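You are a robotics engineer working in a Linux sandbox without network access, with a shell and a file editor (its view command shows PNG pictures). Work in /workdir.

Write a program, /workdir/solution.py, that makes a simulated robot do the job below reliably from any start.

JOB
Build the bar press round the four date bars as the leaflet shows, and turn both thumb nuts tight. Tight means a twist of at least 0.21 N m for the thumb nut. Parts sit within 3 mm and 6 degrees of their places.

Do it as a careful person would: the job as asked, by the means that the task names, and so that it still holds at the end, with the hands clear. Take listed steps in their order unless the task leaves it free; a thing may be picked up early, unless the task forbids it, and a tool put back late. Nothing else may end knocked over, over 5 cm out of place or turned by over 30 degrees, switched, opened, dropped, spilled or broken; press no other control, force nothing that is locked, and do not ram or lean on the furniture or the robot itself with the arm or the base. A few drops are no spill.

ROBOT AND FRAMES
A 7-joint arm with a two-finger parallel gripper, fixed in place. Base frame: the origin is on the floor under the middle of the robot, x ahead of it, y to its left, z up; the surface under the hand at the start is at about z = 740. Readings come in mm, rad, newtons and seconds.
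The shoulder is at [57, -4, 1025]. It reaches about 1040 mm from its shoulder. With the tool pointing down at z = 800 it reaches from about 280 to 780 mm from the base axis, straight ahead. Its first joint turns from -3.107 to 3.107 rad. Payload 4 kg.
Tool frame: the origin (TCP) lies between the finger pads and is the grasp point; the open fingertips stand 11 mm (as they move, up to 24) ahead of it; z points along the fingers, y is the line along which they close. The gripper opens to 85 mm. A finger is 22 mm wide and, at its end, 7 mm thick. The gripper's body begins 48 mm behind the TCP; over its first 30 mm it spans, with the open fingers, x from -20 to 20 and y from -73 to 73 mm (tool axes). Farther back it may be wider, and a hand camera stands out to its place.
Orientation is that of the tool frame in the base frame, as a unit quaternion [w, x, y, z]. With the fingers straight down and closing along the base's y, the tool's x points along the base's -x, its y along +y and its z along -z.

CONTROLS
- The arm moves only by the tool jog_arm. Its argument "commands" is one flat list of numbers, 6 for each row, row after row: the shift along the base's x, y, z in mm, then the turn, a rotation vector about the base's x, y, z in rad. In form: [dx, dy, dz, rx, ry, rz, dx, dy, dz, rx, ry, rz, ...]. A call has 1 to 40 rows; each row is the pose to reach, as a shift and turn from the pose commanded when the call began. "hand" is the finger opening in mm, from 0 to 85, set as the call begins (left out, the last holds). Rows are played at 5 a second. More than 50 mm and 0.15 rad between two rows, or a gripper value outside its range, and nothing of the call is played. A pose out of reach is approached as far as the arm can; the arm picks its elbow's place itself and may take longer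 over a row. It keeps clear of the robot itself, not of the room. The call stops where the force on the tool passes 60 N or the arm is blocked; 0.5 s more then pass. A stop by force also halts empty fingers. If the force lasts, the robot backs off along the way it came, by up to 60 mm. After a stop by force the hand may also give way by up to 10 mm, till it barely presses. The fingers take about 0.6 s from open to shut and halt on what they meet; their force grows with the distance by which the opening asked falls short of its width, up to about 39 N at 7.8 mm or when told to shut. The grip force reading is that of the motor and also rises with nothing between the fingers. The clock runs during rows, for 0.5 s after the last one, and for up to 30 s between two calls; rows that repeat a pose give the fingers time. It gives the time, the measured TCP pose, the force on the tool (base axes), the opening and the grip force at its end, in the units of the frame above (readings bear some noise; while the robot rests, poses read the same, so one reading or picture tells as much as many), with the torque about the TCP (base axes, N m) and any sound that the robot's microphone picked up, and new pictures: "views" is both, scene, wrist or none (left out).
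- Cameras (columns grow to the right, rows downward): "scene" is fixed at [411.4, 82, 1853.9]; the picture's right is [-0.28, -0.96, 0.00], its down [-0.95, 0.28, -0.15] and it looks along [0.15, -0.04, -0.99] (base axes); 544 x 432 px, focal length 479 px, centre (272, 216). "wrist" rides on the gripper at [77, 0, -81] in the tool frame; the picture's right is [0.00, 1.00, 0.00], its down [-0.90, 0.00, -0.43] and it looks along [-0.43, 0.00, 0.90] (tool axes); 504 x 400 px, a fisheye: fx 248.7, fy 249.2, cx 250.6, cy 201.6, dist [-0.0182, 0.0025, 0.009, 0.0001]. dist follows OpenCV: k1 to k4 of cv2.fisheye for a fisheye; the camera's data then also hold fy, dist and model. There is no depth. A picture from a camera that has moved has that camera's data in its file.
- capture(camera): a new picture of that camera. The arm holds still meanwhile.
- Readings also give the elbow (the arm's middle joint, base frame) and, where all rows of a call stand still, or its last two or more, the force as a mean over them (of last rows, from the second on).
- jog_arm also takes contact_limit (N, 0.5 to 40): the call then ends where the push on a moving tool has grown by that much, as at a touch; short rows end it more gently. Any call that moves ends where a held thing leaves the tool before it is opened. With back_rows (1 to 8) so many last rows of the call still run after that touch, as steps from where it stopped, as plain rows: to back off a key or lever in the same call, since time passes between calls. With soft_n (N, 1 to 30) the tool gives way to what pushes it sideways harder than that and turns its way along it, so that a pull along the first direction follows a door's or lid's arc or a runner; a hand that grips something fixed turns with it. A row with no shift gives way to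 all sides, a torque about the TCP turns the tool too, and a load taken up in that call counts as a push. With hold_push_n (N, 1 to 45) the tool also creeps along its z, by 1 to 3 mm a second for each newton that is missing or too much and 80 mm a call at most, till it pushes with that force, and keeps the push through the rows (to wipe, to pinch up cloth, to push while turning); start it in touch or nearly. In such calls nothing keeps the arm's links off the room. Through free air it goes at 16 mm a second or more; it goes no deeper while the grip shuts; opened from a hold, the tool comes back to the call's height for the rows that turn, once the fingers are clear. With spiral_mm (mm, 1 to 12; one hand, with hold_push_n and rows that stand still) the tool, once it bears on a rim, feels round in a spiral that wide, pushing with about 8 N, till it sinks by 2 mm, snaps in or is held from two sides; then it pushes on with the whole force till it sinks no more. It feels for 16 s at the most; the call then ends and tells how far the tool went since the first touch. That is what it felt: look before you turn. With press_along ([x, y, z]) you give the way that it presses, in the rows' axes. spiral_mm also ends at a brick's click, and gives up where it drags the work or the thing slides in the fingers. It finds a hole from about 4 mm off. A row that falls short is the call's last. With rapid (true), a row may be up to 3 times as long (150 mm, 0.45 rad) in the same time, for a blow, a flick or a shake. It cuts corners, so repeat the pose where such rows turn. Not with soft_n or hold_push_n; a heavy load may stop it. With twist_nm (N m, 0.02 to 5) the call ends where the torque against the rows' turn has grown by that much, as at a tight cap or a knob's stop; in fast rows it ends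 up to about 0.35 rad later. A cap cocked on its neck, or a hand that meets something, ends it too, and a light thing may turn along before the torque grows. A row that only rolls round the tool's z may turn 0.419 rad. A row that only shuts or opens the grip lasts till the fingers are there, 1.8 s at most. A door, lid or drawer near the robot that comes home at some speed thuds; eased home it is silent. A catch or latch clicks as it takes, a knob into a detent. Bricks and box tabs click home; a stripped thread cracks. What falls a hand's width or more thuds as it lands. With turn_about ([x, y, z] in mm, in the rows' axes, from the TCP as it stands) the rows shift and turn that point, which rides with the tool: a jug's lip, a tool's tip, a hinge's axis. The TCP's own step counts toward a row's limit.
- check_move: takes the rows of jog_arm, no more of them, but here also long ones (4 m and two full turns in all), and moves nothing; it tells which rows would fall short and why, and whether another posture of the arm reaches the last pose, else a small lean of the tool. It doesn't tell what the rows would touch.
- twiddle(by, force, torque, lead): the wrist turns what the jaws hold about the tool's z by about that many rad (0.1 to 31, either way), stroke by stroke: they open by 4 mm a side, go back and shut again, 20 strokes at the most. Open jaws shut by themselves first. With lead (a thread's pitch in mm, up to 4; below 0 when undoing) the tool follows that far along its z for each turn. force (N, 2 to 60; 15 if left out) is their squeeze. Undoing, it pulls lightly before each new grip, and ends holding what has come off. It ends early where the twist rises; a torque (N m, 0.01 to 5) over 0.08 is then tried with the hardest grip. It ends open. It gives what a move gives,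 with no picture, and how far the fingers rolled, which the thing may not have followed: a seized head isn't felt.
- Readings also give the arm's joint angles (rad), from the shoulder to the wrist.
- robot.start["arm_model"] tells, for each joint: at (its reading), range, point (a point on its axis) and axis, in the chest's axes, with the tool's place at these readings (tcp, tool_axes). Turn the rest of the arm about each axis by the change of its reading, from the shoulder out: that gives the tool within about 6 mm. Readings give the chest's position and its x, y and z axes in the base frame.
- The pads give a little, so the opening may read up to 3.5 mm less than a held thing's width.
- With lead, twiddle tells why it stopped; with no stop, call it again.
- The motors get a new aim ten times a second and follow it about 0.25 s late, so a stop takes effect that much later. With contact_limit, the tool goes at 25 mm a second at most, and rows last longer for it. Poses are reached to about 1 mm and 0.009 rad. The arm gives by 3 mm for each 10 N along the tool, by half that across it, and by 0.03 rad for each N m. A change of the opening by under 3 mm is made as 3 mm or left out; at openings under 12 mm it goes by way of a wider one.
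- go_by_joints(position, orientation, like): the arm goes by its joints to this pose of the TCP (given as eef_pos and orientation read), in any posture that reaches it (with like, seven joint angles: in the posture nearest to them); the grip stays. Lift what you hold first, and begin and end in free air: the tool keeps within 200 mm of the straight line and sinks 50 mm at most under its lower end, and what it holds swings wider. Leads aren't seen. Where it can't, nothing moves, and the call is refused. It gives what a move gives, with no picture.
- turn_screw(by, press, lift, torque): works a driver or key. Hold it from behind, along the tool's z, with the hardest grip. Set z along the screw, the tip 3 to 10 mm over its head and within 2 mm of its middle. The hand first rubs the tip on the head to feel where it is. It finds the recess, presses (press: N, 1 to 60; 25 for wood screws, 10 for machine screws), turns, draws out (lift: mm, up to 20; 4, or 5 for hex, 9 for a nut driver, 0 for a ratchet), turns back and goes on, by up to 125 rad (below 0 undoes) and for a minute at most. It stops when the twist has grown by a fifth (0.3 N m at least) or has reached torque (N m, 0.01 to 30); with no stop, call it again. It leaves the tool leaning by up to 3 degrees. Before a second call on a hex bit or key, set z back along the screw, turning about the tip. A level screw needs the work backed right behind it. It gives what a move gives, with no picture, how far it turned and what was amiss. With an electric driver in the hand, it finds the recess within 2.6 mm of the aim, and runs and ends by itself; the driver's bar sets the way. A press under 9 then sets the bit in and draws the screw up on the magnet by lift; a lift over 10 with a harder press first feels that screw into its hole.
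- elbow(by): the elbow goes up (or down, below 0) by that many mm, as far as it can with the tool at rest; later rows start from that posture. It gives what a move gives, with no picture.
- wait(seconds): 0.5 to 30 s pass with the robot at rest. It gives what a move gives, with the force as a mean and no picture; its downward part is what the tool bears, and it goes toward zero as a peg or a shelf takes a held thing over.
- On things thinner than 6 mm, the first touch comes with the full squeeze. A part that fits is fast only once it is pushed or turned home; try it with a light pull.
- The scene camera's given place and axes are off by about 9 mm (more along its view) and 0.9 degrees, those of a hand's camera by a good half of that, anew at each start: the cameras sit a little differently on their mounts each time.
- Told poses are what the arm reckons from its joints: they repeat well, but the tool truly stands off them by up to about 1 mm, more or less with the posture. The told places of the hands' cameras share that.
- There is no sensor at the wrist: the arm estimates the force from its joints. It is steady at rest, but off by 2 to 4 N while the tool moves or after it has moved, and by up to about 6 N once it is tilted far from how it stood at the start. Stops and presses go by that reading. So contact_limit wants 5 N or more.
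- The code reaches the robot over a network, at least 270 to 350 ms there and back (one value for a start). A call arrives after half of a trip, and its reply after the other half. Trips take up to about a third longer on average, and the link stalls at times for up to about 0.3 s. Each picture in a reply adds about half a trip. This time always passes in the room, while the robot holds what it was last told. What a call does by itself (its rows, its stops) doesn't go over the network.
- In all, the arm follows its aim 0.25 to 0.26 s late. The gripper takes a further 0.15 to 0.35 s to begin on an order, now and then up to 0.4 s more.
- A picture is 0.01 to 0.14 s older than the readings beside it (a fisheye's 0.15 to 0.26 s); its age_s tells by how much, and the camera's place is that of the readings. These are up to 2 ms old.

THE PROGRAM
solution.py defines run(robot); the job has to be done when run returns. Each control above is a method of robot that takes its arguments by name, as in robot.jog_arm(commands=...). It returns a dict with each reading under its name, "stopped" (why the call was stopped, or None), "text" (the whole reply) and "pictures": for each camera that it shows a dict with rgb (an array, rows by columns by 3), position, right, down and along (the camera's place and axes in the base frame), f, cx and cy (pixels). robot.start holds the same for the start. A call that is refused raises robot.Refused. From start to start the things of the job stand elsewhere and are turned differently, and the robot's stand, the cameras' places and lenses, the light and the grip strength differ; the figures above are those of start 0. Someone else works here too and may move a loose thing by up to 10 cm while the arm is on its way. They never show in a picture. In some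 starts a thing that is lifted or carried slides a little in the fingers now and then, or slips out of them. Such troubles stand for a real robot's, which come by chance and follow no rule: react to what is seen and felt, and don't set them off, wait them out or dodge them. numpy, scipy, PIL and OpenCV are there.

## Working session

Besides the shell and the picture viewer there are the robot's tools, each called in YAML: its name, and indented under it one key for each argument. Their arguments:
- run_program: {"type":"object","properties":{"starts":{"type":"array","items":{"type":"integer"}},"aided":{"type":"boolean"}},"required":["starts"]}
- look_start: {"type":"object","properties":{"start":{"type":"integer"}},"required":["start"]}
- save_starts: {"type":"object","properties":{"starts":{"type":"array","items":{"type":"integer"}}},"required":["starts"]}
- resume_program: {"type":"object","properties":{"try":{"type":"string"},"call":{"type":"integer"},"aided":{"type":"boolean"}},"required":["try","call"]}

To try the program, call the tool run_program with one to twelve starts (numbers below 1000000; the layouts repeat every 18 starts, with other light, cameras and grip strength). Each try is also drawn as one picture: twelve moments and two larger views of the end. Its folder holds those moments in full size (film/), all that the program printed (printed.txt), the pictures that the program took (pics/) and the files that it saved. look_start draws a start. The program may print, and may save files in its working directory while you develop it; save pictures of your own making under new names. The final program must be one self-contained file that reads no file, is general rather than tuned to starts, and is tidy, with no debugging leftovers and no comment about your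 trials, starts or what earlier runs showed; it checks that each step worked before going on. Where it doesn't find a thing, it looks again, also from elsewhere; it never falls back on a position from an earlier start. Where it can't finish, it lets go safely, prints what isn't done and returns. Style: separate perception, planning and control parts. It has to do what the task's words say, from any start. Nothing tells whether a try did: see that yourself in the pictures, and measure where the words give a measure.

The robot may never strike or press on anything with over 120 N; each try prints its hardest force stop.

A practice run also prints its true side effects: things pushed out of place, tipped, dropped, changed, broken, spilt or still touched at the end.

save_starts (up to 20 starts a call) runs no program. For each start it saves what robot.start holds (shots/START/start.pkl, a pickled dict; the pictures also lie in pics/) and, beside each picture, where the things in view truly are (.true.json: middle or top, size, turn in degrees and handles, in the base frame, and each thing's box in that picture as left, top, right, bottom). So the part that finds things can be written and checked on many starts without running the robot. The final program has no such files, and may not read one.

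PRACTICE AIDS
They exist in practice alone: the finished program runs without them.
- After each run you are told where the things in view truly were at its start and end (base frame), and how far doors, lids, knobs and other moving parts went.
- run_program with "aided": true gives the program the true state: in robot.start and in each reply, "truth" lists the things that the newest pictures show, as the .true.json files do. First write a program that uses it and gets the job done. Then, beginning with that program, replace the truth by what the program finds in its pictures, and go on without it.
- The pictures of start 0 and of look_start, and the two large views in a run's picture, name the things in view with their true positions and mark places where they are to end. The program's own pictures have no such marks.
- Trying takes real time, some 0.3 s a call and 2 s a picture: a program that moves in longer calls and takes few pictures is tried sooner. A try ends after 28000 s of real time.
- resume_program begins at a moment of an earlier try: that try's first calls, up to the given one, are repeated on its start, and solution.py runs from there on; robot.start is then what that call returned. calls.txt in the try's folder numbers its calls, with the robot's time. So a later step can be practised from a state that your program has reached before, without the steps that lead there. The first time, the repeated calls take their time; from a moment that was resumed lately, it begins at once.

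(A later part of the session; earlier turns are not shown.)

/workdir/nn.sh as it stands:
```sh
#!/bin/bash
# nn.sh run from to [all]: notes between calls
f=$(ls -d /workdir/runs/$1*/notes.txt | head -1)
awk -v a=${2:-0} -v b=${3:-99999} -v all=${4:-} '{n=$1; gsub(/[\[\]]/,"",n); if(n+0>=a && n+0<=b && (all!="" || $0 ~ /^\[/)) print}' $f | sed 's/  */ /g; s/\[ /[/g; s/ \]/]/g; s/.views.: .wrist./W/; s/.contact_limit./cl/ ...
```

View /workdir/tmp/a.png

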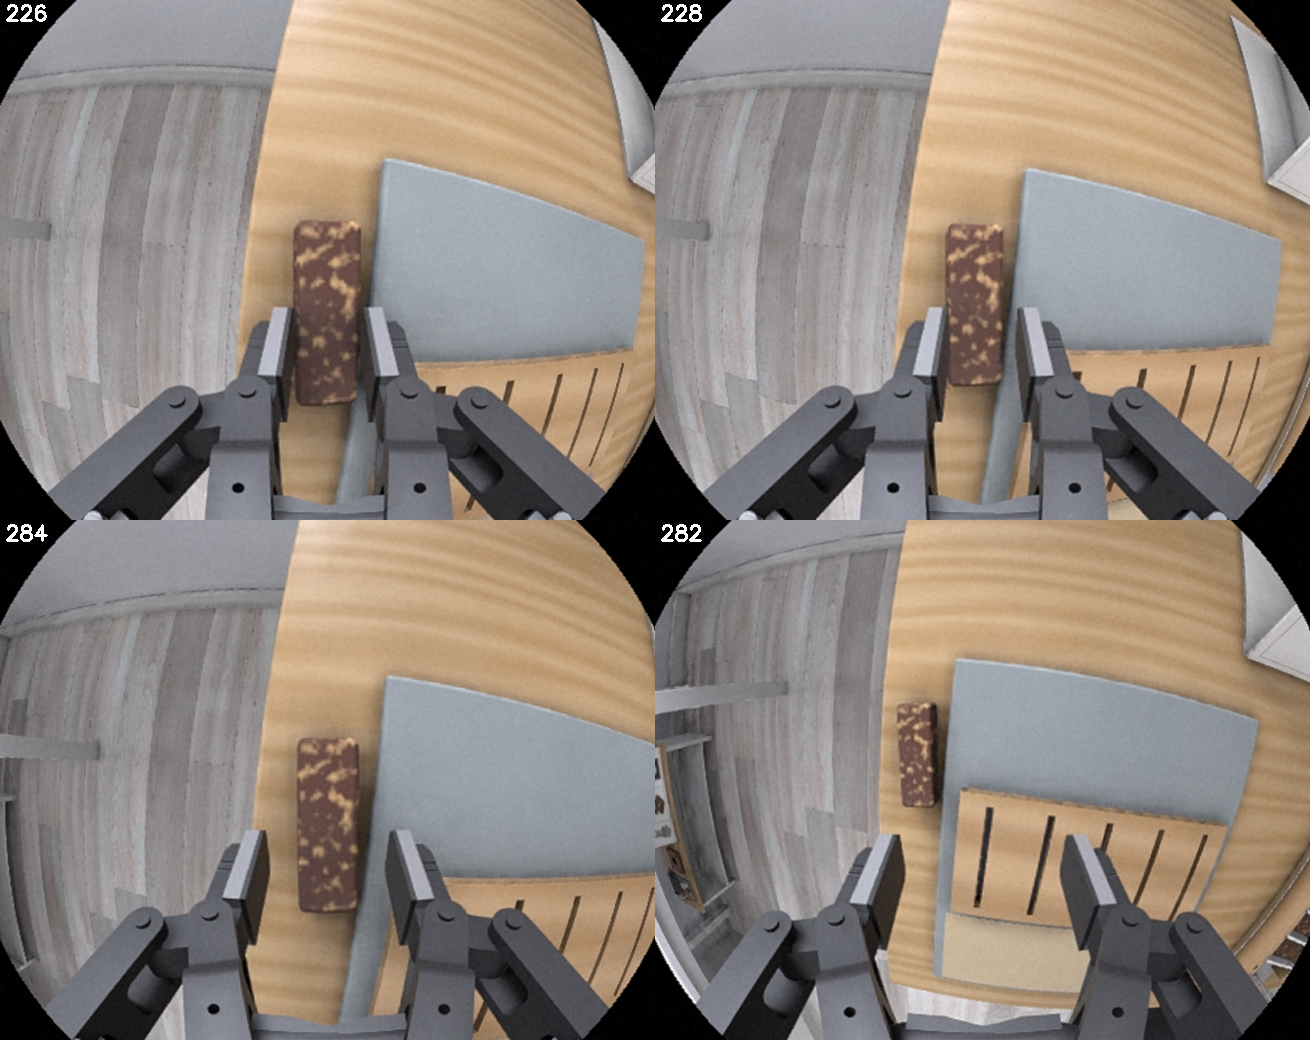

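```bash
cd /workdir; W=210 ./nn.sh 022_start59 0 330 | grep -v "press True\|height\|speckle" | cut -c1-200 | head -150
```

```text
[16] calib base 574.2 21.4 791.0 y171.6 t0.0 s0.62 [75.74 -4.35 -80.57] [0.15 -0.1 -0.62] | true d[0.23 0.38 0.] y172 t0
[16] loose 20 [398.5 -554.] [800.5 494.5] mat 602.5 -275.9 743.9 y178.8 t0.0 s0.67; mat 599.0 320.3 743.9 y-0.1 t0.0 s0.61; rack 608.4 319.4 753.1 y90.0 t0.0 s0.58; base 574.2 21.4 791.0 y171.6 t0.0 s
[16] ===== wall
[18] settle wall 736.3 280.4 763.8 y-92.2 t0.0 s0.61 | true d[1.33 0.43 1.82] y-92 t0
[18] plan cost 5.0 open 36 at [0. 0. 4.] lean 0.0 tool lean 5.0 16 None 0.1s
[20] settle wall 735.7 280.1 762.3 y-92.3 t0.0 s0.54 | true d[0.75 0.12 0.3] y-92 t0
[24] DROP wall 0.0
[27] TROUBLE dropped on purpose
[37] fallen wall 691.7 320.4 761.9 y-90.0 t0.1 s0.70 c0.67 | true d[0.68 0.44 -0.14] y-90 t0; wall 781.7 277.5 754.2 y88.5 t0.1 s0.60 c0.51 | true d[0.7 0.45 0.17] y-91 t180; wall 528.8 338.6 755.9 y8
[37] loose 20 [398.5 -554.] [800.5 494.5] mat 602.5 -275.9 743.9 y178.8 t0.0 s0.67; mat 599.0 320.3 743.9 y-0.1 t0.0 s0.61; rack 609.2 320.2 753.3 y89.9 t0.0 s0.60; base 574.3 21.1 791.1 y171.5 t0.0 s
[37] ===== wall
[39] settle wall 692.0 319.5 763.0 y-90.1 t0.1 s0.77 | true d[1. -0.47 0.98] y-90 t0
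[39] plan cost 1.0 open 34 at [0. 0. 4.] lean 0.0 tool lean 0.0 16 None 0.0s
[41] settle wall 691.9 319.8 762.8 y-90.1 t0.1 s0.74 | true d[0.85 -0.18 0.78] y-90 t0
[46] held wall 582.9 68.6 870.2 y171.6 t0.2 s0.73 d [0.4 0.2 0.36] [0.01 -0.19 0.07] | true d[0.89 -0.4 0.22] y172 t0
[47] held wall 580.4 68.8 791.7 y171.7 t0.5 s0.75 d [0.37 0.26 0.37] [0.02 -0.02 -0.03] | true d[0.45 -0.17 0.71] y172 t0
[50] held wall 581.5 68.2 773.9 y171.6 t0.2 s0.77 d [0.38 0.24 0.37] [0. -0.12 0.05] | true d[0.46 -0.83 -0.09] y172 t0
[57] SEATED wall 581.5 68.3 764.7 y171.6 t0.2 s0.79 off [-0.59 0.21 0.01] | true d[0.5 -0.65 -0.34] y172 t0
[57] ===== wall
[59] settle wall 781.1 277.5 753.7 y88.4 t0.1 s0.60 | true d[0.05 0.49 -0.34] y-91 t180
[59] plan cost 70.6 open 24 at [-64.79 0. 26.54] lean 35.0 tool lean 35.0 16.0 [0. 0. 1.] 4.4s
[61] settle wall 781.2 277.5 753.7 y88.6 t0.1 s0.61 | true d[0.18 0.52 -0.33] y-91 t180
[67] PUT ASIDE
[68] held wall 588.5 -444.8 870.5 y-0.1 t0.4 s0.57 d [0.16 0.35 -0.67] [-0.02 -0.16 0.12] | true d[0.49 -0.77 0.47] y180 t179
[69] held wall 588.5 -443.0 764.0 y0.0 t0.3 s0.60 d [0.14 0.43 -0.41] [0.14 -0.12 0.21] | true d[0.53 -0.02 0.03] y180 t180
[74] ===== wall
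[76] settle wall 588.6 -444.7 755.1 y-0.3 t0.1 s0.56 | true d[0.57 0.26 1.05] y180 t180
[76] plan cost 0.5 open 34 at [0. 0. 4.] lean 0.0 tool lean 0.0 16 None 0.0s
[78] settle wall 588.5 -444.7 754.8 y-0.2 t0.1 s0.57 | true d[0.46 0.25 0.77] y180 t180
[83] held wall 566.3 -26.6 869.8 y-8.3 t0.8 s0.70 d [-0.32 0.27 0.39] [0.45 -0.3 0.08] | true d[0.29 -0.61 0.78] y172 t180
[84] held wall 567.4 -26.2 791.9 y-8.7 t0.4 s0.66 d [-0.36 0.3 0.41] [0.38 -0.31 0.06] | true d[0.42 -0.17 -0.13] y171 t179
[87] held wall 567.6 -25.9 775.1 y-8.5 t0.1 s0.65 d [-0.34 0.21 0.37] [0.35 -0.22 0.19] | true d[0.63 0.08 0.1] y172 t180
[93] SEATED wall 567.8 -26.6 764.8 y-8.5 t0.3 s0.81 off [0.56 -0.44 -0.06] | true d[0.78 0.39 -0.24] y172 t180
[93] ===== plate
[95] settle plate 609.1 232.0 764.2 y179.9 t0.0 s0.73 | true d[1.1 0.02 0.21] y-90 t0
[95] plan cost 1.8 open 22 at [0. 0. 12.5] lean 0.0 tool lean 0.0 4 None 0.0s
[97] settle plate 608.9 232.0 764.2 y179.9 t0.0 s0.71 | true d[0.9 0.02 0.2] y-90 t0
[101] DROP plate 0.0
[104] TROUBLE dropped on purpose
[114] fallen plate 608.3 245.8 760.5 y-0.1 t90.0 s0.70 c0.62 | true d[1.33 0.76 0.53] y-175 t90; plate 609.1 368.0 763.8 y0.4 t13.5 s0.68 c0.33 | true d[1.09 3.98 -0.17] y-90 t0; plate 615.1 263.3 785
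[114] loose 18 [398.5 -554.] [800.5 494.5] mat 602.5 -275.9 743.9 y178.8 t0.0 s0.67; mat 599.0 320.3 743.9 y-0.1 t0.0 s0.61; rack 609.3 320.3 753.4 y89.9 t0.0 s0.65; base 574.3 21.5 791.3 y171.5 t0.1 
[114] ===== plate
[116] settle plate 609.2 275.4 764.0 y-0.1 t0.0 s0.74 | true d[1.23 -0.57 0.02] y-90 t0
[116] plan cost 12.3 open 22 at [0. 0. 19.5] lean 0.0 tool lean 0.0 4 None 7.9s
[118] settle plate 609.0 275.6 764.1 y-0.1 t0.0 s0.68 | true d[1.02 -0.37 0.05] y-90 t0
[122] DROP plate 0.83
[125] TROUBLE dropped on purpose
[135] fallen plate 608.8 245.5 760.6 y-0.3 t90.0 s0.74 c0.67 | true d[1.85 0.46 0.62] y-177 t90; plate 643.7 -1.2 770.5 y89.9 t93.3 s0.72 c0.66 | true d[0.66 0.78 0.51] y82 t87; plate 643.6 -1.5 770.3
[135] loose 18 [398.5 -554.] [800.5 494.5] mat 602.5 -275.9 743.9 y178.8 t0.0 s0.67; mat 599.0 320.3 743.9 y-0.1 t0.0 s0.61; rack 609.1 320.1 752.8 y90.0 t0.0 s0.73; base 574.5 21.4 791.7 y171.5 t0.0 
[135] ===== plate
[137] settle plate 609.3 364.1 764.8 y-0.0 t0.0 s0.72 | true d[1.32 0.07 0.85] y-90 t0
[137] plan cost 1.9 open 22 at [0. 0. 12.5] lean 0.0 tool lean 0.0 4 None 0.1s
[139] settle plate 609.2 364.1 764.8 y-0.1 t0.0 s0.70 | true d[1.16 0.06 0.83] y-90 t0
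[143] DROP plate 0.53
[146] TROUBLE dropped on purpose
[156] fallen plate 577.0 121.8 742.0 y157.2 t90.0 s0.73 c0.70 | true d[1.02 0.82 0.03] y-117 t90; plate 643.4 -1.2 769.5 y90.0 t94.2 s0.75 c0.68 | true d[0.4 0.83 -0.48] y82 t87; plate 643.4 -1.1 769.
[156] loose 18 [398.5 -554.] [800.5 494.5] mat 602.5 -275.9 743.9 y178.8 t0.0 s0.67; mat 599.0 320.3 743.9 y-0.1 t0.0 s0.61; rack 608.9 320.3 752.9 y89.8 t0.0 s0.67; base 574.4 21.5 791.2 y171.5 t0.1 
[156] ===== plate
[158] settle plate 609.2 408.0 764.6 y179.9 t0.0 s0.74 | true d[1.23 -0.03 0.59] y-90 t0
[158] plan cost 1.9 open 22 at [0. 0. 12.5] lean 0.0 tool lean 0.0 4 None 0.0s
[160] settle plate 609.0 408.0 764.6 y-179.9 t0.0 s0.71 | true d[0.99 -0.05 0.56] y-90 t0
[165] held plate 540.9 26.0 872.7 y-99.0 t0.4 s0.59 d [-0.58 0.42 -0.03] [0.43 -0.04 0.28] | true d[0.86 -0.05 0.68] y-9 t0
[166] held plate 540.6 26.3 807.0 y-98.5 t0.1 s0.61 d [-0.66 0.34 -0.02] [0.68 -0.05 0.3] | true d[0.64 0.28 0.98] y-8 t0
[169] held plate 540.4 26.6 789.5 y-98.5 t0.6 s0.58 d [-0.34 0.36 -0.08] [0.51 0.06 0.26] | true d[0.36 0.61 0.54] y-8 t1
[175] SEATED plate 540.9 26.0 766.9 y-98.6 t0.7 s0.72 off [-0.06 0.79 -0.1] | true d[0.9 0.03 -0.05] y-8 t0
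[175] ===== plate
[177] settle plate 609.0 320.4 764.4 y179.9 t0.0 s0.73 | true d[0.97 0.37 0.45] y-90 t0
[177] plan cost 1.9 open 22 at [0. 0. 12.5] lean 0.0 tool lean 0.0 4 None 0.1s
[179] settle plate 608.8 320.2 764.3 y179.8 t0.0 s0.69 | true d[0.82 0.22 0.33] y-90 t0
[184] held plate 575.8 19.7 872.2 y-99.1 t0.6 s0.50 d [-0.33 0.36 -0.08] [0.73 -0.02 0.33] | true d[0.76 -0.26 0.21] y-9 t0
[185] held plate 574.7 21.4 806.8 y-98.6 t0.2 s0.60 d [-0.42 0.35 -0.02] [0.75 -0.02 0.29] | true d[0.74 0.44 -0.25] y-8 t0
[188] held plate 574.8 20.8 789.0 y-98.6 t0.7 s0.53 d [-0.23 0.4 -0.14] [0.53 0.1 0.21] | true d[0.83 -0.23 -0.01] y-8 t1
[194] SEATED plate 575.8 21.0 766.8 y-98.5 t0.8 s0.71 off [-0.14 1.14 -0.03] | true d[0.76 -0. -0.16] y-8 t0
[194] ===== plate
[196] settle plate 577.0 121.0 742.3 y157.0 t90.0 s0.77 | true d[0.98 0.03 0.31] y-117 t90
[196] plan cost 98.3 open 50 at [30.8 -0.88 16.] lean 90.0 tool lean 0.0 32.0 [1. 0. 0.] 0.5s
[199] settle plate 577.0 121.2 742.3 y157.1 t90.0 s0.76 | true d[0.98 0.22 0.29] y-117 t90
[205] PUT ASIDE
[207] held plate 449.2 435.6 901.2 y-129.2 t90.0 s0.62 d [0.44 -0.07 0.07] [-0.05 -0.23 0.26] | true d[0.16 -0.35 1.16] y-30 t90
[208] held plate 447.8 436.1 793.3 y73.5 t89.9 s0.58 d [0.43 0.06 0.12] [-0.11 -0.19 0.14] | true d[-0.18 0.12 0.35] y-30 t90
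[212] ===== plate
[214] settle plate 449.1 431.2 791.9 y-21.9 t90.0 s0.12 | ?
[214] TROUBLE the plate isn't where it was
[224] fallen plate 608.7 245.6 760.6 y-0.2 t90.0 s0.72 c0.66 | true d[1.73 0.62 0.6] y-170 t90; plate 644.1 -0.8 769.9 y90.2 t94.3 s0.70 c0.65 | true d[1.14 0.23 -0.05] y82 t87; plate 533.6 27.3 768.0
[224] loose 15 [398.5 -554.] [800.5 494.5] mat 602.5 -275.9 743.9 y178.8 t0.0 s0.67; mat 599.0 320.3 743.9 y-0.1 t0.0 s0.61; rack 609.1 320.3 752.9 y90.0 t0.0 s0.75; base 574.2 21.3 791.4 y171.5 t0.1 
[224] ===== plate
[227] settle plate 643.5 -1.8 771.0 y89.6 t92.9 s0.56 | true d[0.52 -0.79 1.01] y82 t87
[227] plan cost 75.5 open 44 at [5.82 -3.89 16.] lean 90.0 tool lean 35.0 32.0 [-1. -0. -0.] 1.8s
[229] settle plate 643.3 -1.6 770.5 y89.6 t93.6 s0.60 | true d[0.34 -0.61 0.52] y82 t87
[233] PUT ASIDE
[235] held plate 529.3 -63.7 900.1 y93.3 t89.7 s0.71 d [0.22 0.58 0.65] [0.7 0.15 -0.44] | true d[0.27 -0.69 0.09] y-119 t90
[236] held plate 528.6 -63.6 793.7 y34.0 t90.1 s0.68 d [0.14 0.54 0.68] [0.7 0.09 -0.44] | true d[0.62 -0.64 -0.3] y-119 t90
[241] ===== plate
[243] settle plate 608.9 245.2 762.5 y-0.1 t89.9 s0.77 | true d[1.95 0.19 2.48] y-170 t90
[243] plan cost 94.5 open 50 at [30.8 -0.87 16.] lean 90.0 tool lean 0.0 32.0 [1. 0. 0.] 0.1s
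[245] settle plate 608.6 245.2 761.0 y-0.1 t90.0 s0.71 | true d[1.61 0.16 1.] y-170 t90
[251] PUT ASIDE
[252] held plate 708.6 -123.5 899.6 y42.4 t89.8 s0.49 d [-0.62 0.42 0.] [-0.12 0.1 -0.35] | true d[-0.43 0.54 0.62] y90 t91
[256] ===== plate
[258] settle plate 528.4 -71.0 785.4 y143.1 t78.2 s0.28 | ?
[258] TROUBLE the plate isn't where it was
[268] fallen plate 503.2 -102.9 742.1 y62.8 t90.0 s0.76 c0.68 | true d[1.21 0.1 0.12] y152 t90; plate 745.7 -136.5 742.2 y177.2 t90.0 s0.68 c0.66 | true d[0.69 0.53 0.23] y177 t90; plate 745.7 -136.5 
[268] loose 16 [398.5 -554.] [800.5 494.5] mat 602.5 -275.9 743.9 y178.8 t0.0 s0.67; mat 599.0 320.3 743.9 y-0.1 t0.0 s0.61; rack 608.9 320.0 752.9 y90.0 t0.0 s0.74; base 574.3 21.3 791.1 y171.5 t0.0 
[268] ===== plate
[270] settle plate 745.4 -136.9 742.7 y177.1 t90.0 s0.70 | true d[0.45 0.06 0.74] y177 t90
[270] TROUBLE there is no way to take the plate
[280] fallen plate 745.7 -136.4 742.3 y177.2 t90.0 s0.75 c0.72 | true d[0.68 0.63 0.26] y177 t90; plate 503.3 -102.8 742.5 y62.8 t90.0 s0.77 c0.72 | true d[1.32 0.19 0.48] y152 t90; plate 503.3 -102.8
[280] loose 16 [398.5 -554.] [800.5 494.5] mat 602.5 -275.9 743.9 y178.8 t0.0 s0.67; mat 599.0 320.3 743.9 y-0.1 t0.0 s0.61; rack 609.2 321.0 753.4 y89.8 t0.0 s0.66; base 574.2 21.2 791.3 y171.5 t0.1 
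[280] ===== plate
[283] settle plate 800.9 -153.2 761.6 y89.1 t3.8 s0.49 | ?
[283] TROUBLE there is no way to take the plate
[293] fallen plate 745.0 -136.3 742.1 y177.2 t90.0 s0.70 c0.71 | true d[0.03 0.7 0.11] y177 t90; plate 503.0 -103.1 742.2 y62.9 t90.0 s0.76 c0.70 | true d[0.95 -0.06 0.16] y152 t90; plate 575.3 20.6 7
[293] loose 16 [398.5 -554.] [800.5 494.5] mat 602.5 -275.9 743.9 y178.8 t0.0 s0.67; mat 599.0 320.3 743.9 y-0.1 t0.0 s0.61; rack 609.4 320.0 753.2 y89.9 t0.0 s0.68; base 574.3 21.4 791.3 y171.5 t0.1 
[293] ===== plate
[296] settle plate 800.9 -154.1 761.4 y88.8 t4.6 s0.52 | ?
[296] TROUBLE there is no way to take the plate
[306] fallen plate 745.4 -136.6 742.4 y177.2 t90.0 s0.72 c0.68 | true d[0.42 0.37 0.38] y177 t90; plate 503.0 -102.9 742.1 y62.8 t90.0 s0.73 c0.68 | true d[1.01 0.14 0.13] y152 t90; plate 540.8 26.5 7
[306] loose 15 [398.5 -554.] [800.5 494.5] mat 602.5 -275.9 743.9 y178.8 t0.0 s0.67; mat 599.0 320.3 743.9 y-0.1 t0.0 s0.61; rack 609.2 319.8 752.8 y89.9 t0.0 s0.79; base 574.2 21.3 790.9 y171.6 t0.0 
[306] ===== plate
[308] settle plate 503.1 -102.6 742.8 y62.7 t90.0 s0.72 | true d[1.13 0.42 0.85] y152 t90
[308] plan cost 94.9 open 50 at [30.8 0.85 16.] lean 90.0 tool lean 0.0 32.0 [1. 0. 0.] 0.3s
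[310] settle plate 503.2 -102.6 742.9 y62.7 t90.0 s0.72 | true d[1.19 0.36 0.9] y152 t90
[316] PUT ASIDE
[317] held plate 528.1 -84.2 858.0 y0.1 t89.6 s0.56 d [-0.66 0.01 -0.05] [0.07 0. 0.01] | true d[0.14 -0.17 0.97] y111 t90
[318] held plate 528.0 -84.0 753.2 y-0.1 t90.1 s0.63 d [-0.34 0.06 -0.14] [-0.05 -0.17 0.28] | true d[0.97 0.03 0.22] y-32 t90
[322] ===== plate
[324] settle plate 528.4 -83.5 742.5 y-0.3 t90.0 s0.75 | true d[0.43 -0.5 0.52] y-85 t90
[324] plan cost 94.3 open 50 at [30.8 0.86 16.] lean 90.0 tool lean 0.0 32.0 [1. 0. 0.] 0.3s
[326] settle plate 528.5 -83.5 742.4 y-0.2 t90.0 s0.73 | true d[0.45 -0.55 0.44] y-85 t90
```

```bash
cd /workdir; cat dev/t30.py | head -30; cat dev/t24.py; cat dev/h.py; cat dev/ed.py
```

```text
import pickle,glob,numpy as np,sys,re
for d in sorted(glob.glob('/workdir/runs/'+(sys.argv[1] if len(sys.argv)>1 else '01[2-6]')+'*')):
    try: L=pickle.load(open(d+'/log.pkl','rb')); C=pickle.load(open(d+'/dbg.pkl','rb'))[0]
    except Exception: continue
    for n,r in enumerate(L):
        if r['stopped'] and 'left' in r['stopped']:
            kw=C[n][1]; g=max(k for k in range(n+1) if 'hand' in C[k][1])
            print(d[14:],n,'since grip',n-g,'%.1fs'%(r['time_s']-L[g]['time_s']),'hand',round(C[g][1]['hand'],1),'before',L[n-1]['finger_gap'],L[n-1]['finger_force'],'after',r['finger_gap'],r['finger_force'],'next',L[n+1]['finger_gap'],'dz %.0f'%(r['eef_pos'][2]-L[g]['eef_pos'][2]),'dxy %.0f'%np.linalg.norm(np.subtract(r['eef_pos'],L[g]['eef_pos'])[:2]),r['stopped'][11:17],r.get('sound',''))
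from h import *
import sys
def scene_of(run):
    cam,V,L,C,F=loadrun(run); th=[t for n,tag,ns,t in F if tag=='survey'][0]
    import re
    m=re.search(r'loose \d+ \[(.*?)\] \[(.*?)\]',open(glob.glob(f'/workdir/runs/{run}*')[0]+'/notes.txt').read())
    lo,hi=[np.array(g.split(),float) for g in m.groups()]
    return Scene(lo,hi,[t for t in th if t.shape is MAT],[t for t in th if t.shape is BASE][0],[t for t in th if t.shape is RACK],[],[t for t in th if t.shape not in (MAT,BASE,RACK)])
if __name__=='__main__':
  rng=np.random.default_rng(int(sys.argv[2]) if len(sys.argv)>2 else 0)
  for run in ('015_start6','015_start3','015_start7','014_start4','014_start5'):
   for name in sys.argv[1].split(','):
    sc=scene_of(run); flip=name.endswith('!'); shape=SH[name.rstrip('!')]
    for s in PARTS:
        if s is shape: break
        for seat in all_seats(sc,s): sc.built.append(Thing(s,seat))
        sc.loose=[t for t in sc.loose if t.shape is not s]
    part=[t for t in sc.loose if t.shape is shape][0]; sc.loose.remove(part)
    while True:
        p=sc.rested(Thing(shape,pose((*rng.uniform(sc.low+40,sc.high-40),760),Z*rng.uniform(0,7))@pose(turn=X*np.pi/(1 if flip else 2))))
        if abs(p.centre[1])<400 and not any(overlap(p,o) for o in sc.loose+sc.press+sc.racks): break
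    out=f'{run} {name} {p.centre.round()}'
    for k in range(5):
        t=time.time(); sc.loose.append(p); pick=plan_pick(sc,p); sc.loose.remove(p)
        if not pick: out+=' NONE'; break
        if pick.up is None: out+=' direct'; break
        pl=spare_place(sc,shape,pick.grip,pick.handling.width,pick.up)
        if pl is None: out+=' NOPLACE'; break
        p=right_way_up(sc.rested(Thing(shape,pl)))
        out+=f' | w{pick.handling.width:.0f} c{pick.cost:.0f} l{tilt(pick.tool@DOWN)/DEG:.0f}>{tilt(pl@inverse(pick.grip)@DOWN)/DEG:.0f} n{turns_needed(shape,pick.up)} {p.centre[:2].round()} {time.time()-t:.0f}s'
    print(out)
"""offline harness: exec the src pieces"""
import glob, pickle, sys, time, os
os.environ['OMP_NUM_THREADS']='1'; os.environ['OPENBLAS_NUM_THREADS']='1'
_src=''.join(open(f).read() for f in sorted(glob.glob('/workdir/src/[0-8]*.py')))
open('/workdir/tmp/_all.py','w').write(_src)
sys.path.insert(0,'/workdir/tmp')
from _all import *
import _all
np.set_printoptions(suppress=True,linewidth=200,precision=2)
SURV=[18,19,20,22,25,26,27,28,30,31,33,35]
def load(path):
    L=pickle.load(open(path,'rb')); cam=Camera(L[0]); vs=[]
    for r in L:
        if 'wrist' in r.get('pictures',{}):
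            v=View(cam,r); v.r=r; v.rgb=r['pictures']['wrist']['rgb']; vs.append(v)
    return cam,vs,L
def truths(L):
    tr=[]
    for r in L:
        for t in r.get('truth',[]):
            if not any(q['name']==t['name'] and np.linalg.norm(np.subtract(q['centre'],t['centre']))<6 for q in tr): tr.append(t)
    return tr
def desc(t): return f"{t.shape.name:6s} {t.centre[0]:6.1f} {t.centre[1]:6.1f} {t.centre[2]:5.1f} yaw {heading(t.place[:3,0])/DEG:6.1f} tilt {tilt(t.place)/DEG:4.1f} s {t.score:.2f}"
COL={'mat':(255,255,255),'base':(255,0,255),'wall':(0,255,0),'plate':(255,0,0),'bar':(0,255,255),'block':(255,255,0),'beam':(255,0,255),'spacer':(0,255,0),'nut':(0,0,255)}
def show(v,things,scale=2,crop=None,label=True,others=None,r=12):
    x0,y0,x1,y1=crop or (0,0,504,400)
    im=cv2.resize(v.rgb[y0:y1,x0:x1],None,fx=scale,fy=scale,interpolation=cv2.INTER_CUBIC)
    for t in things:
        P=v.pixels(visible_edges(v,t,in_the_way(v,t,things if others is None else others)).points); c=COL.get(t.shape.name,(255,0,255))
        for u in P: cv2.circle(im,(int(((u[0]-x0+.5)*scale-.5)*16),int(((u[1]-y0+.5)*scale-.5)*16)),r,c,-1,cv2.LINE_AA,4)
        if len(P) and label: u=(P.mean(0)-(x0,y0))*scale; cv2.putText(im,f'{t.score*100:.0f}',(int(u[0])-8,int(u[1])),0,.45,c,1,cv2.LINE_AA)
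    return im
def around(v,t,things=None,size=(120,90),scale=3,**kw):
    c=np.clip(v.pixels(t.centre).astype(int),np.array(size)//2,np.array([504,400])-np.array(size)//2)
    return show(v,things or [t],scale,(c[0]-size[0]//2,c[1]-size[1]//2,c[0]+size[0]//2,c[1]+size[1]//2),**kw)
def save(ims,path,cols=2):
    if not isinstance(ims,list): ims=[ims]; cols=1
    h=max(i.shape[0] for i in ims); w=max(i.shape[1] for i in ims); rows=(len(ims)+cols-1)//cols
    W=np.zeros((rows*h,cols*w,3),np.uint8)
    for k,i in enumerate(ims): W[(k//cols)*h:(k//cols)*h+i.shape[0],(k%cols)*w:(k%cols)*w+i.shape[1]]=i
    cv2.imwrite(path,W[...,::-1])

SH={s.name:s for s in (MAT,RACK,BASE,WALL,PLATE,BAR,BLOCK,BEAM,SPACER,NUT)}
def loadrun(d):
    d=glob.glob(f'/workdir/runs/{d}*')[0] if not d.startswith('/') else d
    cam,vs,L=load(d+'/log.pkl'); C,F,S=pickle.load(open(d+'/dbg.pkl','rb'))
    cam.mount=S['mount']; cam.wood=S['wood']; V={v.r['n']:v for v in vs}
    F=[(n,tag,ns,[Thing(SH[a],b,c) for a,b,c in th]) for n,tag,ns,th in F]
    return cam,V,L,C,F
def sub(p,*pairs):
    p='/workdir/'+p; s=open(p).read()
    for a,b in pairs:
        assert s.count(a)==1,(p,a,s.count(a))
        s=s.replace(a,b)
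    open(p,'w').write(s)
def cut(p,start,end,new):
    p='/workdir/'+p; s=open(p).read(); assert s.count(start)==1,(start,s.count(start))
    i=s.index(start); j=s.index(end,i+1) if end else len(s)
    open(p,'w').write(s[:i]+new+s[j:])
```

```bash
cd /workdir; for r in runs/016_start* runs/021_start* runs/022_start*; do [ -f $r/notes.txt ] && awk -v r=$(basename $r) '/=====/{k=$3} /DROP/{d=1} /=====/{d=0} /held thing left/{ if(!d) printf "%s:%s@%s ", r,k,$1}' $r/notes.txt; done; echo; for r in runs/021_start* ; do grep -m1 -o "rack [0-9. -]*y[0-9.-]*" $r/notes.txt; done
```

```text
016_start37:bar@214 016_start37:bar@[214] 016_start38:plate@79 016_start43:plate@78 016_start43:block@242 016_start43:block@[242] 016_start43:spacer@336 016_start43:spacer@[336] 016_start43:nut@390 016_start43:nut@[390] 016_start45:plate@137 016_start45:block@328 016_start46:wall@50 016_start46:bar@280 016_start46:bar@[280] 016_start48:bar@148 021_start62:plate@69 021_start62:nut@360 021_start62:nut@361 021_start62:nut@[361] 021_start65:nut@380 021_start65:nut@[380] 021_start68:plate@81 021_start68:plate@120 021_start68:plate@[120] 021_start68:plate@191 021_start71:block@277 022_start57:nut@547 022_start57:nut@565 022_start57:nut@583 022_start57:nut@601 022_start57:nut@619 022_start57:nut@637 022_start57:nut@656 022_start57:nut@674 022_start57:nut@692 022_start62:plate@304 022_start62:plate@324 022_start65:block@271 022_start65:block@[271] 022_start65:nut@483 022_start66:bar@225 022_start67:bar@266 022_start71:bar@281 022_start71:bar@307 022_start71:bar@455 022_start71:bar@563 022_start71:bar@583 
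rack 657.5 321.1 752.9 y90.0
rack 507.4 370.0 752.2 y90.0
rack 558.6 319.7 752.9 y90.0
rack 608.5 319.6 753.0 y90.1
rack 557.6 320.2 752.8 y90.0
rack 658.5 269.9 752.8 y90.1
rack 607.9 419.7 753.0 y89.9
rack 558.0 420.0 752.7 y89.9
rack 607.9 319.9 752.8 y89.7
rack 607.9 419.6 752.9 y89.8
rack 654.0 324.2 752.3 y91.2
rack 608.2 369.8 752.6 y90.1
```

```bash
cd /workdir; for a in "016_start38 76 96" "016_start43 76 92" "016_start45 135 150" "021_start62 66 84" "021_start68 78 96"; do echo "## $a"; W=210 ./nn.sh $a a | grep -v "press True\|height\|speckle\|'hand': 85\|loose" | cut -c1-175 | grep -i "left the\|fallen\|TROUBLE\|settle" | head -5; done
```

```text
## 016_start38 76 96
[76] settle plate 507.0 326.5 762.9 y179.9 t0.0 s0.75 | true d[-1.01 0.52 -1.13] y-90 t0
 79 jog 238s [0. 0. 20.] -> [507.3, 326.8, 803.8] l[0.34 0.34] y-179.9 F[-1.0, -2.5, 0.0] g0.0/24.2 q7 -0.993 stopped in row 5: the held thing left the tool; the commanded pos
[79] TROUBLE the plate isn't held as it should be (opening 0.0 mm)
[90] fallen plate 507.2 414.5 763.1 y0.0 t0.0 s0.78 c0.92 | true d[-0.84 0.54 -0.86] y-90 t0; plate 506.9 370.5 763.4 y0.0 t0.0 s0.74 c0.90 | true d[-1.05 0.5 -0.61] y-90 t0; 
[92] settle plate 508.4 327.1 763.7 y-179.9 t0.0 s0.76 | true d[-0.64 0.06 -0.34] y-90 t1
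## 016_start43 76 92
 78 jog 238s [0. 0. 20.] -> [553.5, 325.0, 804.5] l[0.11 -0.] y179.4 F[-0.4, 0.8, -0.7] g0.0/27.4 q7 -0.824 stopped in row 5: the held thing left the tool; the commanded pose 
[78] TROUBLE the plate isn't held as it should be (opening 0.0 mm)
[89] fallen plate 554.6 413.0 763.0 y179.4 t0.0 s0.77 c0.88 | true d[-0.37 0.98 -0.99] y-91 t0; plate 554.3 369.5 763.9 y-0.3 t2.9 s0.71 c0.88 | true d[0.33 1.49 -0.12] y-91 t
[91] settle plate 553.0 325.2 764.0 y179.1 t0.0 s0.76 | true d[-0.01 0.16 0.02] y-91 t0
## 016_start45 135 150
 137 jog 402s [0. 0. 88.77] -> [586.2, 407.6, 893.1] l[-0.11 0.11] y-179.8 F[1.9, -0.2, -1.5] g0.0/28.7 q7 -0.85 stopped in row 5: the held thing left the tool; the commanded 
[137] TROUBLE the plate isn't held as it should be (opening 0.0 mm)
[147] fallen plate 622.7 458.1 745.9 y1.6 t103.8 s0.68 c0.62 | true d[0.65 0.15 -0.12] y90 t106; plate 567.7 31.3 766.4 y80.8 t0.0 s0.56 c0.50 | true d[0.69 0.32 -0.56] y-9 t0
[149] settle plate 623.6 457.4 750.1 y1.5 t106.3 s0.72 | true d[1.58 -0.58 4.09] y90 t106
## 021_start62 66 84
 69 jog 215s [-0.56 -0.06 -8.66] {cl: 8} -> [658.5, -11.1, 810.0] l[0. -0.] y179.0 F[0.0, 0.6, 0.6] g0.0/29.7 q7 -0.209 stopped in row 10: the held thing left the tool; the co
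[70] TROUBLE the plate isn't held as it should be (opening 0.0 mm)
[81] fallen plate 658.7 357.9 763.5 y0.1 t0.0 s0.67 c0.79 | true d[0.68 -0.12 -0.5] y-90 t0
[83] settle plate 658.3 226.1 763.9 y-179.9 t0.0 s0.75 | true d[0.27 0.07 -0.09] y-90 t0
## 021_start68 78 96
[78] settle plate 607.7 376.1 763.7 y-180.0 t0.0 s0.73 | true d[-0.34 0.07 -0.34] y-90 t0
 81 jog 247s [0. 0. 20.] -> [607.9, 376.4, 804.7] l[-0. 0.23] y-179.7 F[0.5, -0.2, 0.1] g0.0/20.8 q7 -0.782 stopped in row 5: the held thing left the tool; the commanded pose 
[81] TROUBLE the plate isn't held as it should be (opening 0.0 mm)
[92] fallen plate 608.4 420.1 763.9 y-180.0 t0.0 s0.68 c0.79 | true d[0.43 0.09 -0.13] y-90 t0; plate 610.4 117.8 766.6 y75.3 t0.0 s0.53 c0.40 | true d[4.45 18.83 -0.38] y-15 
[94] settle plate 608.2 376.4 764.5 y-179.8 t0.0 s0.74 | true d[0.17 0.45 0.49] y-90 t1
```

```bash
cd /workdir; W=200 ./nn.sh 022_start62 100 460 | grep -v "press True\|height\|speckle\|loose\|fallen" | cut -c1-130 | grep -v "held plate.* t0\.[0-9] \|wall\|bar" | head -70
```

```text
[110] ===== plate
[112] settle plate 658.3 181.9 764.3 y-179.9 t0.0 s0.72 | true d[0.25 -0.11 0.25] y-90 t0
[112] plan cost 0.2 open 22 at [0. 0. 12.5] lean 0.0 tool lean 0.0 4 None 0.0s
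[114] settle plate 658.4 181.9 764.2 y-179.9 t0.0 s0.76 | true d[0.42 -0.08 0.19] y-90 t0
[118] DROP plate 0.0
[121] TROUBLE dropped on purpose
[131] ===== plate
[133] settle plate 657.4 185.5 763.6 y0.2 t0.0 s0.72 | true d[0.37 2.51 -0.44] y-90 t8
[133] plan cost 0.2 open 22 at [0. 0. 12.5] lean 0.0 tool lean 0.0 4 None 0.0s
[135] settle plate 657.4 185.4 763.6 y0.0 t0.0 s0.69 | true d[0.43 2.39 -0.42] y-90 t8
[139] DROP plate 0.0
[142] TROUBLE dropped on purpose
[152] ===== plate
[154] settle plate 658.8 314.8 764.1 y-179.9 t0.0 s0.72 | true d[0.76 -0.18 0.14] y-90 t0
[154] plan cost 0.3 open 22 at [0. 0. 12.5] lean 0.0 tool lean 0.0 4 None 0.0s
[156] settle plate 658.6 314.9 764.1 y-179.8 t0.0 s0.75 | true d[0.59 -0.14 0.14] y-90 t0
[160] DROP plate 0.0
[163] TROUBLE dropped on purpose
[173] ===== plate
[175] settle plate 658.5 270.7 763.5 y-179.9 t0.0 s0.76 | true d[0.48 -0.31 -0.48] y-90 t0
[175] plan cost 0.3 open 22 at [0. 0. 12.5] lean 0.0 tool lean 0.0 4 None 0.0s
[177] settle plate 658.4 270.9 763.5 y-179.8 t0.0 s0.76 | true d[0.44 -0.07 -0.46] y-90 t0
[182] TROUBLE the plate doesn't show in the hand
[182] PUT ASIDE
[196] ===== plate
[198] settle plate 659.3 358.6 764.0 y0.6 t0.0 s0.66 | true d[1.35 -0.4 0.04] y-89 t0
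[198] plan cost 0.3 open 22 at [0. 0. 12.5] lean 0.0 tool lean 0.0 4 None 0.0s
[200] settle plate 659.2 358.8 764.0 y0.8 t0.0 s0.63 | true d[1.16 -0.16 0.02] y-89 t0
[214] SEATED plate 659.2 -10.4 766.6 y179.8 t0.1 s0.73 off [-0.82 -0.11 -0.19] | true d[0.21 0.56 -0.38] y-90 t0
[214] ===== plate
[216] settle plate 543.4 18.5 742.3 y89.9 t90.0 s0.77 | true d[0.35 0.48 0.27] y180 t90
[216] plan cost 103.3 open 50 at [30.8 -0.85 16.] lean 90.0 tool lean 0.0 32.0 [1. 0. 0.] 0.6s
[218] settle plate 543.4 18.4 742.4 y89.9 t90.0 s0.78 | true d[0.42 0.42 0.44] y180 t90
[224] PUT ASIDE
[225] held plate 558.2 -181.4 899.3 y-128.8 t89.9 s0.53 d [-0.46 0.12 0.01] [-0.07 0.09 -0.28] | true d[0.22 0.56 0.32] y60 t90
[226] held plate 558.2 -182.1 793.7 y-12.5 t90.4 s0.43 d [-0.54 0.33 0.01] [-0.11 -0.03 -0.1] | true d[0.18 -0.07 -0.34] y60 t90
[231] ===== plate
[233] settle plate 658.5 226.5 764.5 y0.1 t0.0 s0.71 | true d[0.48 -0.52 0.53] y-90 t0
[233] plan cost 0.3 open 22 at [0. 0. 12.5] lean 0.0 tool lean 0.0 4 None 0.0s
[235] settle plate 658.4 226.5 764.5 y0.1 t0.0 s0.74 | true d[0.43 -0.5 0.52] y-90 t0
[249] SEATED plate 660.7 23.6 767.1 y179.5 t0.0 s0.76 off [-1.32 0.29 -0.27] | true d[0.71 -0.38 0.12] y-91 t0
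[249] ===== plate
[251] settle plate 651.0 182.1 769.3 y179.5 t7.3 s0.78 | true d[0.04 -0.95 0.27] y-91 t7
[251] plan cost 1.0 open 22 at [0. 0. 12.5] lean 0.0 tool lean 7.0 4 None 0.0s
[253] settle plate 651.0 182.3 769.3 y179.5 t7.2 s0.75 | true d[0.03 -0.65 0.27] y-91 t7
[267] SEATED plate 659.6 -45.3 767.1 y179.8 t0.1 s0.78 off [-1.04 -0.59 -0.16] | true d[0.6 -0.28 0.05] y-90 t0
[267] ===== plate
[269] settle plate 540.6 18.7 741.9 y92.8 t90.0 s0.03 | ?
[269] TROUBLE the plate isn't where it was
[279] ===== plate
[281] settle plate 557.4 -181.1 784.4 y125.5 t90.0 s0.65 | true d[0.39 -0.13 0.39] y60 t90
[281] plan cost 17.7 open 22 at [-6.58 0. 13.6] lean 70.0 tool lean 20.0 3.7 [0. 0. 1.] 0.6s
[283] settle plate 557.4 -181.1 784.4 y149.3 t90.0 s0.60 | true d[0.38 -0.13 0.38] y60 t90
[287] PUT ASIDE
[294] ===== plate
[296] settle plate 654.7 339.2 760.5 y-0.0 t90.0 s0.73 | true d[0.66 0.24 0.48] y169 t90
[296] plan cost 95.3 open 50 at [30.8 -0.85 16.] lean 90.0 tool lean 0.0 32.0 [1. 0. 0.] 0.2s
[298] settle plate 654.7 339.0 760.4 y-0.1 t90.0 s0.72 | true d[0.67 -0.03 0.4] y169 t90
[304] TROUBLE the plate isn't held as it should be (opening 0.0 mm)
[314] ===== plate
[316] settle plate 657.3 335.5 760.7 y9.1 t90.0 s0.72 | true d[1.3 -0.5 0.68] y-157 t90
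[316] plan cost 96.0 open 50 at [30.8 -0.85 16.] lean 90.0 tool lean 0.0 32.0 [1. 0. 0.] 0.2s
[318] settle plate 657.2 335.6 760.7 y9.2 t90.0 s0.75 | true d[1.16 -0.44 0.68] y-157 t90
[324] TROUBLE the plate isn't held as it should be (opening 0.0 mm)
[334] ===== plate
[336] settle plate 538.4 18.3 755.3 y89.9 t0.0 s0.71 | true d[0.36 -0.68 -0.72] y0 t0
[336] plan cost 12.0 open 22 at [22. -0. 12.5] lean 8.0 tool lean 8.0 4 None 1.8s
[338] settle plate 538.5 18.3 755.4 y89.8 t0.0 s0.73 | true d[0.5 -0.73 -0.57] y0 t0
[353] SEATED plate 660.3 59.2 766.6 y179.6 t0.2 s0.74 off [-0.76 -0.13 -0.19] | true d[-0.7 0.17 -0.45] y-91 t0
[353] ===== plate
```

```bash
cd /workdir; W=200 ./nn.sh 022_start62 297 305 a | cut -c1-170;  W=200 ./nn.sh 022_start62 318 324 a | cut -c1-170; echo; W=200 ./nn.sh 022_start57 538 548 a | grep -v "'hand': 85\|loose" | cut -c1-170; W=200 ./nn.sh 022_start57 700 740 | grep -v "press\|loose" | cut -c1-150
```

```text
 297 jog 980s [45.86 61.13 2.1] {'hand': np.float64(50.0)} -> [684.9, 339.8, 881.0] l[1.71 -3.21] y179.8 F[0.0, 1.9, -1.2] g50.4/0.0 q7 -0.588 
 298 jog 985s [0.56 -0.57 -87.71] {W, cl: 8} -> [686.1, 338.5, 793.2] l[-0.23 -0.34] y179.8 F[-0.4, 2.9, -0.5] g50.4/0.2 q7 -0.578 
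[298] settle plate 654.7 339.0 760.4 y-0.1 t90.0 s0.72 | true d[0.67 -0.03 0.4] y169 t90
 299 jog 987s [-0.62 0.42 -10.31] {cl: 6} -> [685.9, 339.4, 783.2] l[-0. 0.23] y-179.7 F[-1.4, -0.8, -0.5] g50.4/0.0 q7 -0.565 
 300 jog 992s [0. 0. -9.] {cl: 6} -> [685.8, 339.4, 778.7] l[-0. 0.23] y-179.7 F[0.1, 0.5, 0.7] g50.4/0.3 q7 -0.565 TOUCH 
 301 jog 993s [0. 0. 1.22] -> [685.9, 339.7, 779.9] l[-0. 0.23] y-179.7 F[0.4, 0.5, -0.8] g50.4/0.0 q7 -0.565 
 302 jog 995s [0. 0. 0.] {'hand': 0.0} -> [685.7, 339.6, 781.4] l[0.23 -0.11] y-179.8 F[-0.2, -0.2, 1.3] g32.0/37.7 q7 -0.571 
 303 jog 997s [0. 0. 20.] -> [685.2, 339.3, 799.7] l[0.34 0.] y-179.8 F[-0.3, 1.6, -0.5] g32.0/38.0 q7 -0.567 
 304 jog 999s [0. 0. 84.31] -> [685.4, 339.2, 883.1] l[1.72 -2.75] y-179.8 F[-1.0, 2.1, -1.8] g0.0/27.2 q7 -0.567 stopped in row 5: the held thing left the tool; the comm
[304] TROUBLE the plate isn't held as it should be (opening 0.0 mm)
 305 jog 1002s [-275.48 -244.4 61.37] {W, 'hand': 85} -> [409.7, 94.5, 944.4] l[-0. 0.23] y-179.9 F[-0.5, 2.2, -0.4] g85.1/0.0 q7 -0.387 
 318 jog 1064s [0.01 -0.61 -86.91] {W, cl: 8} -> [687.4, 339.9, 793.0] l[0.34 0.03] y-170.8 F[0.1, 1.2, -0.5] g50.0/0.0 q7 -0.426 
[318] settle plate 657.2 335.6 760.7 y9.2 t90.0 s0.75 | true d[1.16 -0.44 0.68] y-157 t90
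 319 jog 1066s [0.15 0.61 -9.81] {cl: 6} -> [687.9, 340.9, 783.5] l[-0.25 0.21] y-170.8 F[0.2, 1.0, -0.1] g50.0/0.0 q7 -0.424 
 320 jog 1070s [0. 0. -9.] {cl: 6} -> [687.7, 340.7, 779.0] l[-0.13 0.22] y-170.8 F[-0.5, 0.1, -0.1] g50.0/0.1 q7 -0.426 TOUCH 
 321 jog 1072s [0. 0. 1.22] -> [688.1, 340.7, 779.8] l[-0.13 0.22] y-170.8 F[0.1, 0.6, -1.0] g50.0/0.1 q7 -0.426 
 322 jog 1074s [0. 0. 0.] {'hand': 0.0} -> [688.8, 340.8, 781.2] l[-0.12 0.11] y-170.9 F[-1.3, 0.2, 2.1] g32.0/37.6 q7 -0.424 
 323 jog 1076s [0. 0. 20.] -> [687.7, 340.4, 799.9] l[-0.24 0.1] y-170.8 F[1.9, 0.6, -1.0] g32.0/37.5 q7 -0.421 
 324 jog 1078s [0. 0. 84.83] -> [687.4, 340.5, 885.3] l[1.71 -4.] y-170.7 F[-0.3, 1.5, -0.8] g0.0/30.2 q7 -0.442 stopped in row 5: the held thing left the tool; the comma
[324] TROUBLE the plate isn't held as it should be (opening 0.0 mm)

 538 jog 1792s [0. 0. 0.] {W} -> [533.7, -0.5, 879.5] l[0.3 -0.6] y-9.2 F[1.7, -1.1, 0.8] g44.0/0.1 q7 -2.754 
 539 jog 1794s [59.23 -9.47 0.2] {W} -> [592.8, -9.5, 879.3] l[0.19 -0.48] y-9.2 F[0.9, -1.8, 1.1] g44.0/0.0 q7 -2.789 
[539] press True moved [-0.39 -0.47 -0.57] base 470.2 87.2 790.9 y125.6 t0.3 s0.66
[539] SEATED nut 533.4 -0.5 840.3 y125.6 t0.4 s0.76 off [0.05 -0.42 1.84] | ?
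[539] ===== nut
 540 jog 1799s [-18.28 115.55 3.16] {'hand': 60} -> [574.6, 106.0, 882.5] l[0.18 -0.14] y105.4 F[0.3, -2.2, 2.1] g60.1/0.1 q7 -1.292 
 541 jog 1803s [-14.37 90.42 2.42] {W, 'hand': 60} -> [560.3, 196.6, 884.8] l[0.04 -0.34] y-165.1 F[0.7, -2.1, 1.1] g60.1/0.0 q7 -0.138 
 542 jog 1806s [31.05 -116.08 0.12] {W, 'hand': 60} -> [590.9, 79.7, 885.3] l[-0.01 0.11] y-165.1 F[0.6, -1.1, 1.6] g60.1/0.1 q7 0.089 
[542] settle nut 589.4 141.9 754.3 y163.5 t90.0 s0.71 | ?
[542] plan cost 27.2 open 47 at [-0.94 -0. 8.34] lean 70.0 tool lean 20.0 29.499865645696385 [0. 0. 1.] 0.2s
 543 jog 1810s [13.96 57.13 -3.92] {'hand': np.float64(47.5)} -> [605.0, 137.3, 880.9] l[6.15 18.96] y162.0 F[-0.4, -2.1, 1.4] g48.0/0.1 q7 -0.44 
 544 jog 1814s [-0.14 -0.47 -81.83] {W, cl: 8} -> [604.7, 137.1, 799.1] l[6.15 18.96] y162.0 F[2.1, -1.4, 1.5] g48.0/0.2 q7 -0.412 
[544] settle nut 589.4 142.1 754.0 y164.9 t90.0 s0.76 | ?
 545 jog 1818s [-7.34 2.35 -22.05] {cl: 6} -> [597.6, 139.4, 777.2] l[6.15 18.96] y162.0 F[1.2, -1.6, 0.6] g48.0/0.1 q7 -0.407 
 546 jog 1820s [0. 0. 0.] {'hand': 0.0} -> [598.3, 138.5, 779.6] l[6.33 18.81] y161.5 F[-0.2, -2.5, 4.7] g27.2/19.9 q7 -0.41 
 547 jog 1822s [0. 0. 20.] -> [597.5, 138.6, 792.9] l[6.33 18.93] y161.6 F[1.1, -1.6, 1.2] g0.0/15.7 q7 -0.415 stopped in row 4: the held thing left the tool; the command
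[547] TROUBLE the nut isn't held as it should be (opening 0.0 mm)
 548 jog 1824s [0. 0. 94.45] -> [597.5, 138.5, 887.2] l[6.33 18.93] y161.6 F[-0.3, -2.3, 1.2] g0.0/15.9 q7 -0.449 
[703] fallen nut 561.7 139.5 754.4 y85.4 t90.0 s0.74 c0.72 | ?
[703] ===== nut
[705] settle nut 561.2 139.7 754.9 y86.8 t90.0 s0.72 | ?
[705] plan cost 23.2 open 48 at [-0. 9.82 8.57] lean 55.0 tool lean 35.0 29.50009846321486 [0. 0. 1.] 0.2s
[707] settle nut 561.2 139.6 754.3 y87.0 t90.0 s0.73 | ?
[713] PUT ASIDE
[715] held nut 455.1 -255.5 871.3 y-59.9 t0.3 s0.66 d [0.15 -0.19 0.41] [0. -0.17 -0.05] | ?
[716] held nut 455.6 -254.6 767.5 y-60.2 t0.2 s0.69 d [0.26 -0.15 0.2] [-0.01 -0.02 -0.05] | ?
[721] ===== nut
[723] settle nut 456.0 -254.7 755.9 y-54.5 t0.0 s0.78 | ?
[723] plan cost 0.4 open 47 at [0. 0. 4.7] lean 0.0 tool lean 0.0 29 None 0.1s
[725] settle nut 456.1 -254.8 755.8 y-55.7 t0.0 s0.79 | ?
[730] held nut 406.8 175.6 870.2 y20.8 t0.7 s0.79 d [-0.5 -0.29 0.16] [0.06 0.36 -0.] | ?
[731] held nut 407.5 175.4 862.4 y20.3 t0.2 s0.78 d [-0.52 -0.33 0.19] [0.04 0.37 -0.] | ?
[733] touch 870.1
[735] held nut 407.1 176.4 861.9 y20.8 t0.3 s0.78 d [-0.51 -0.29 0.13] [0.06 0.38 -0.] | ?
[737] touch 868.2
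[737] run down 6.3 [array([-107.95, -0.42, 92.84])]
```

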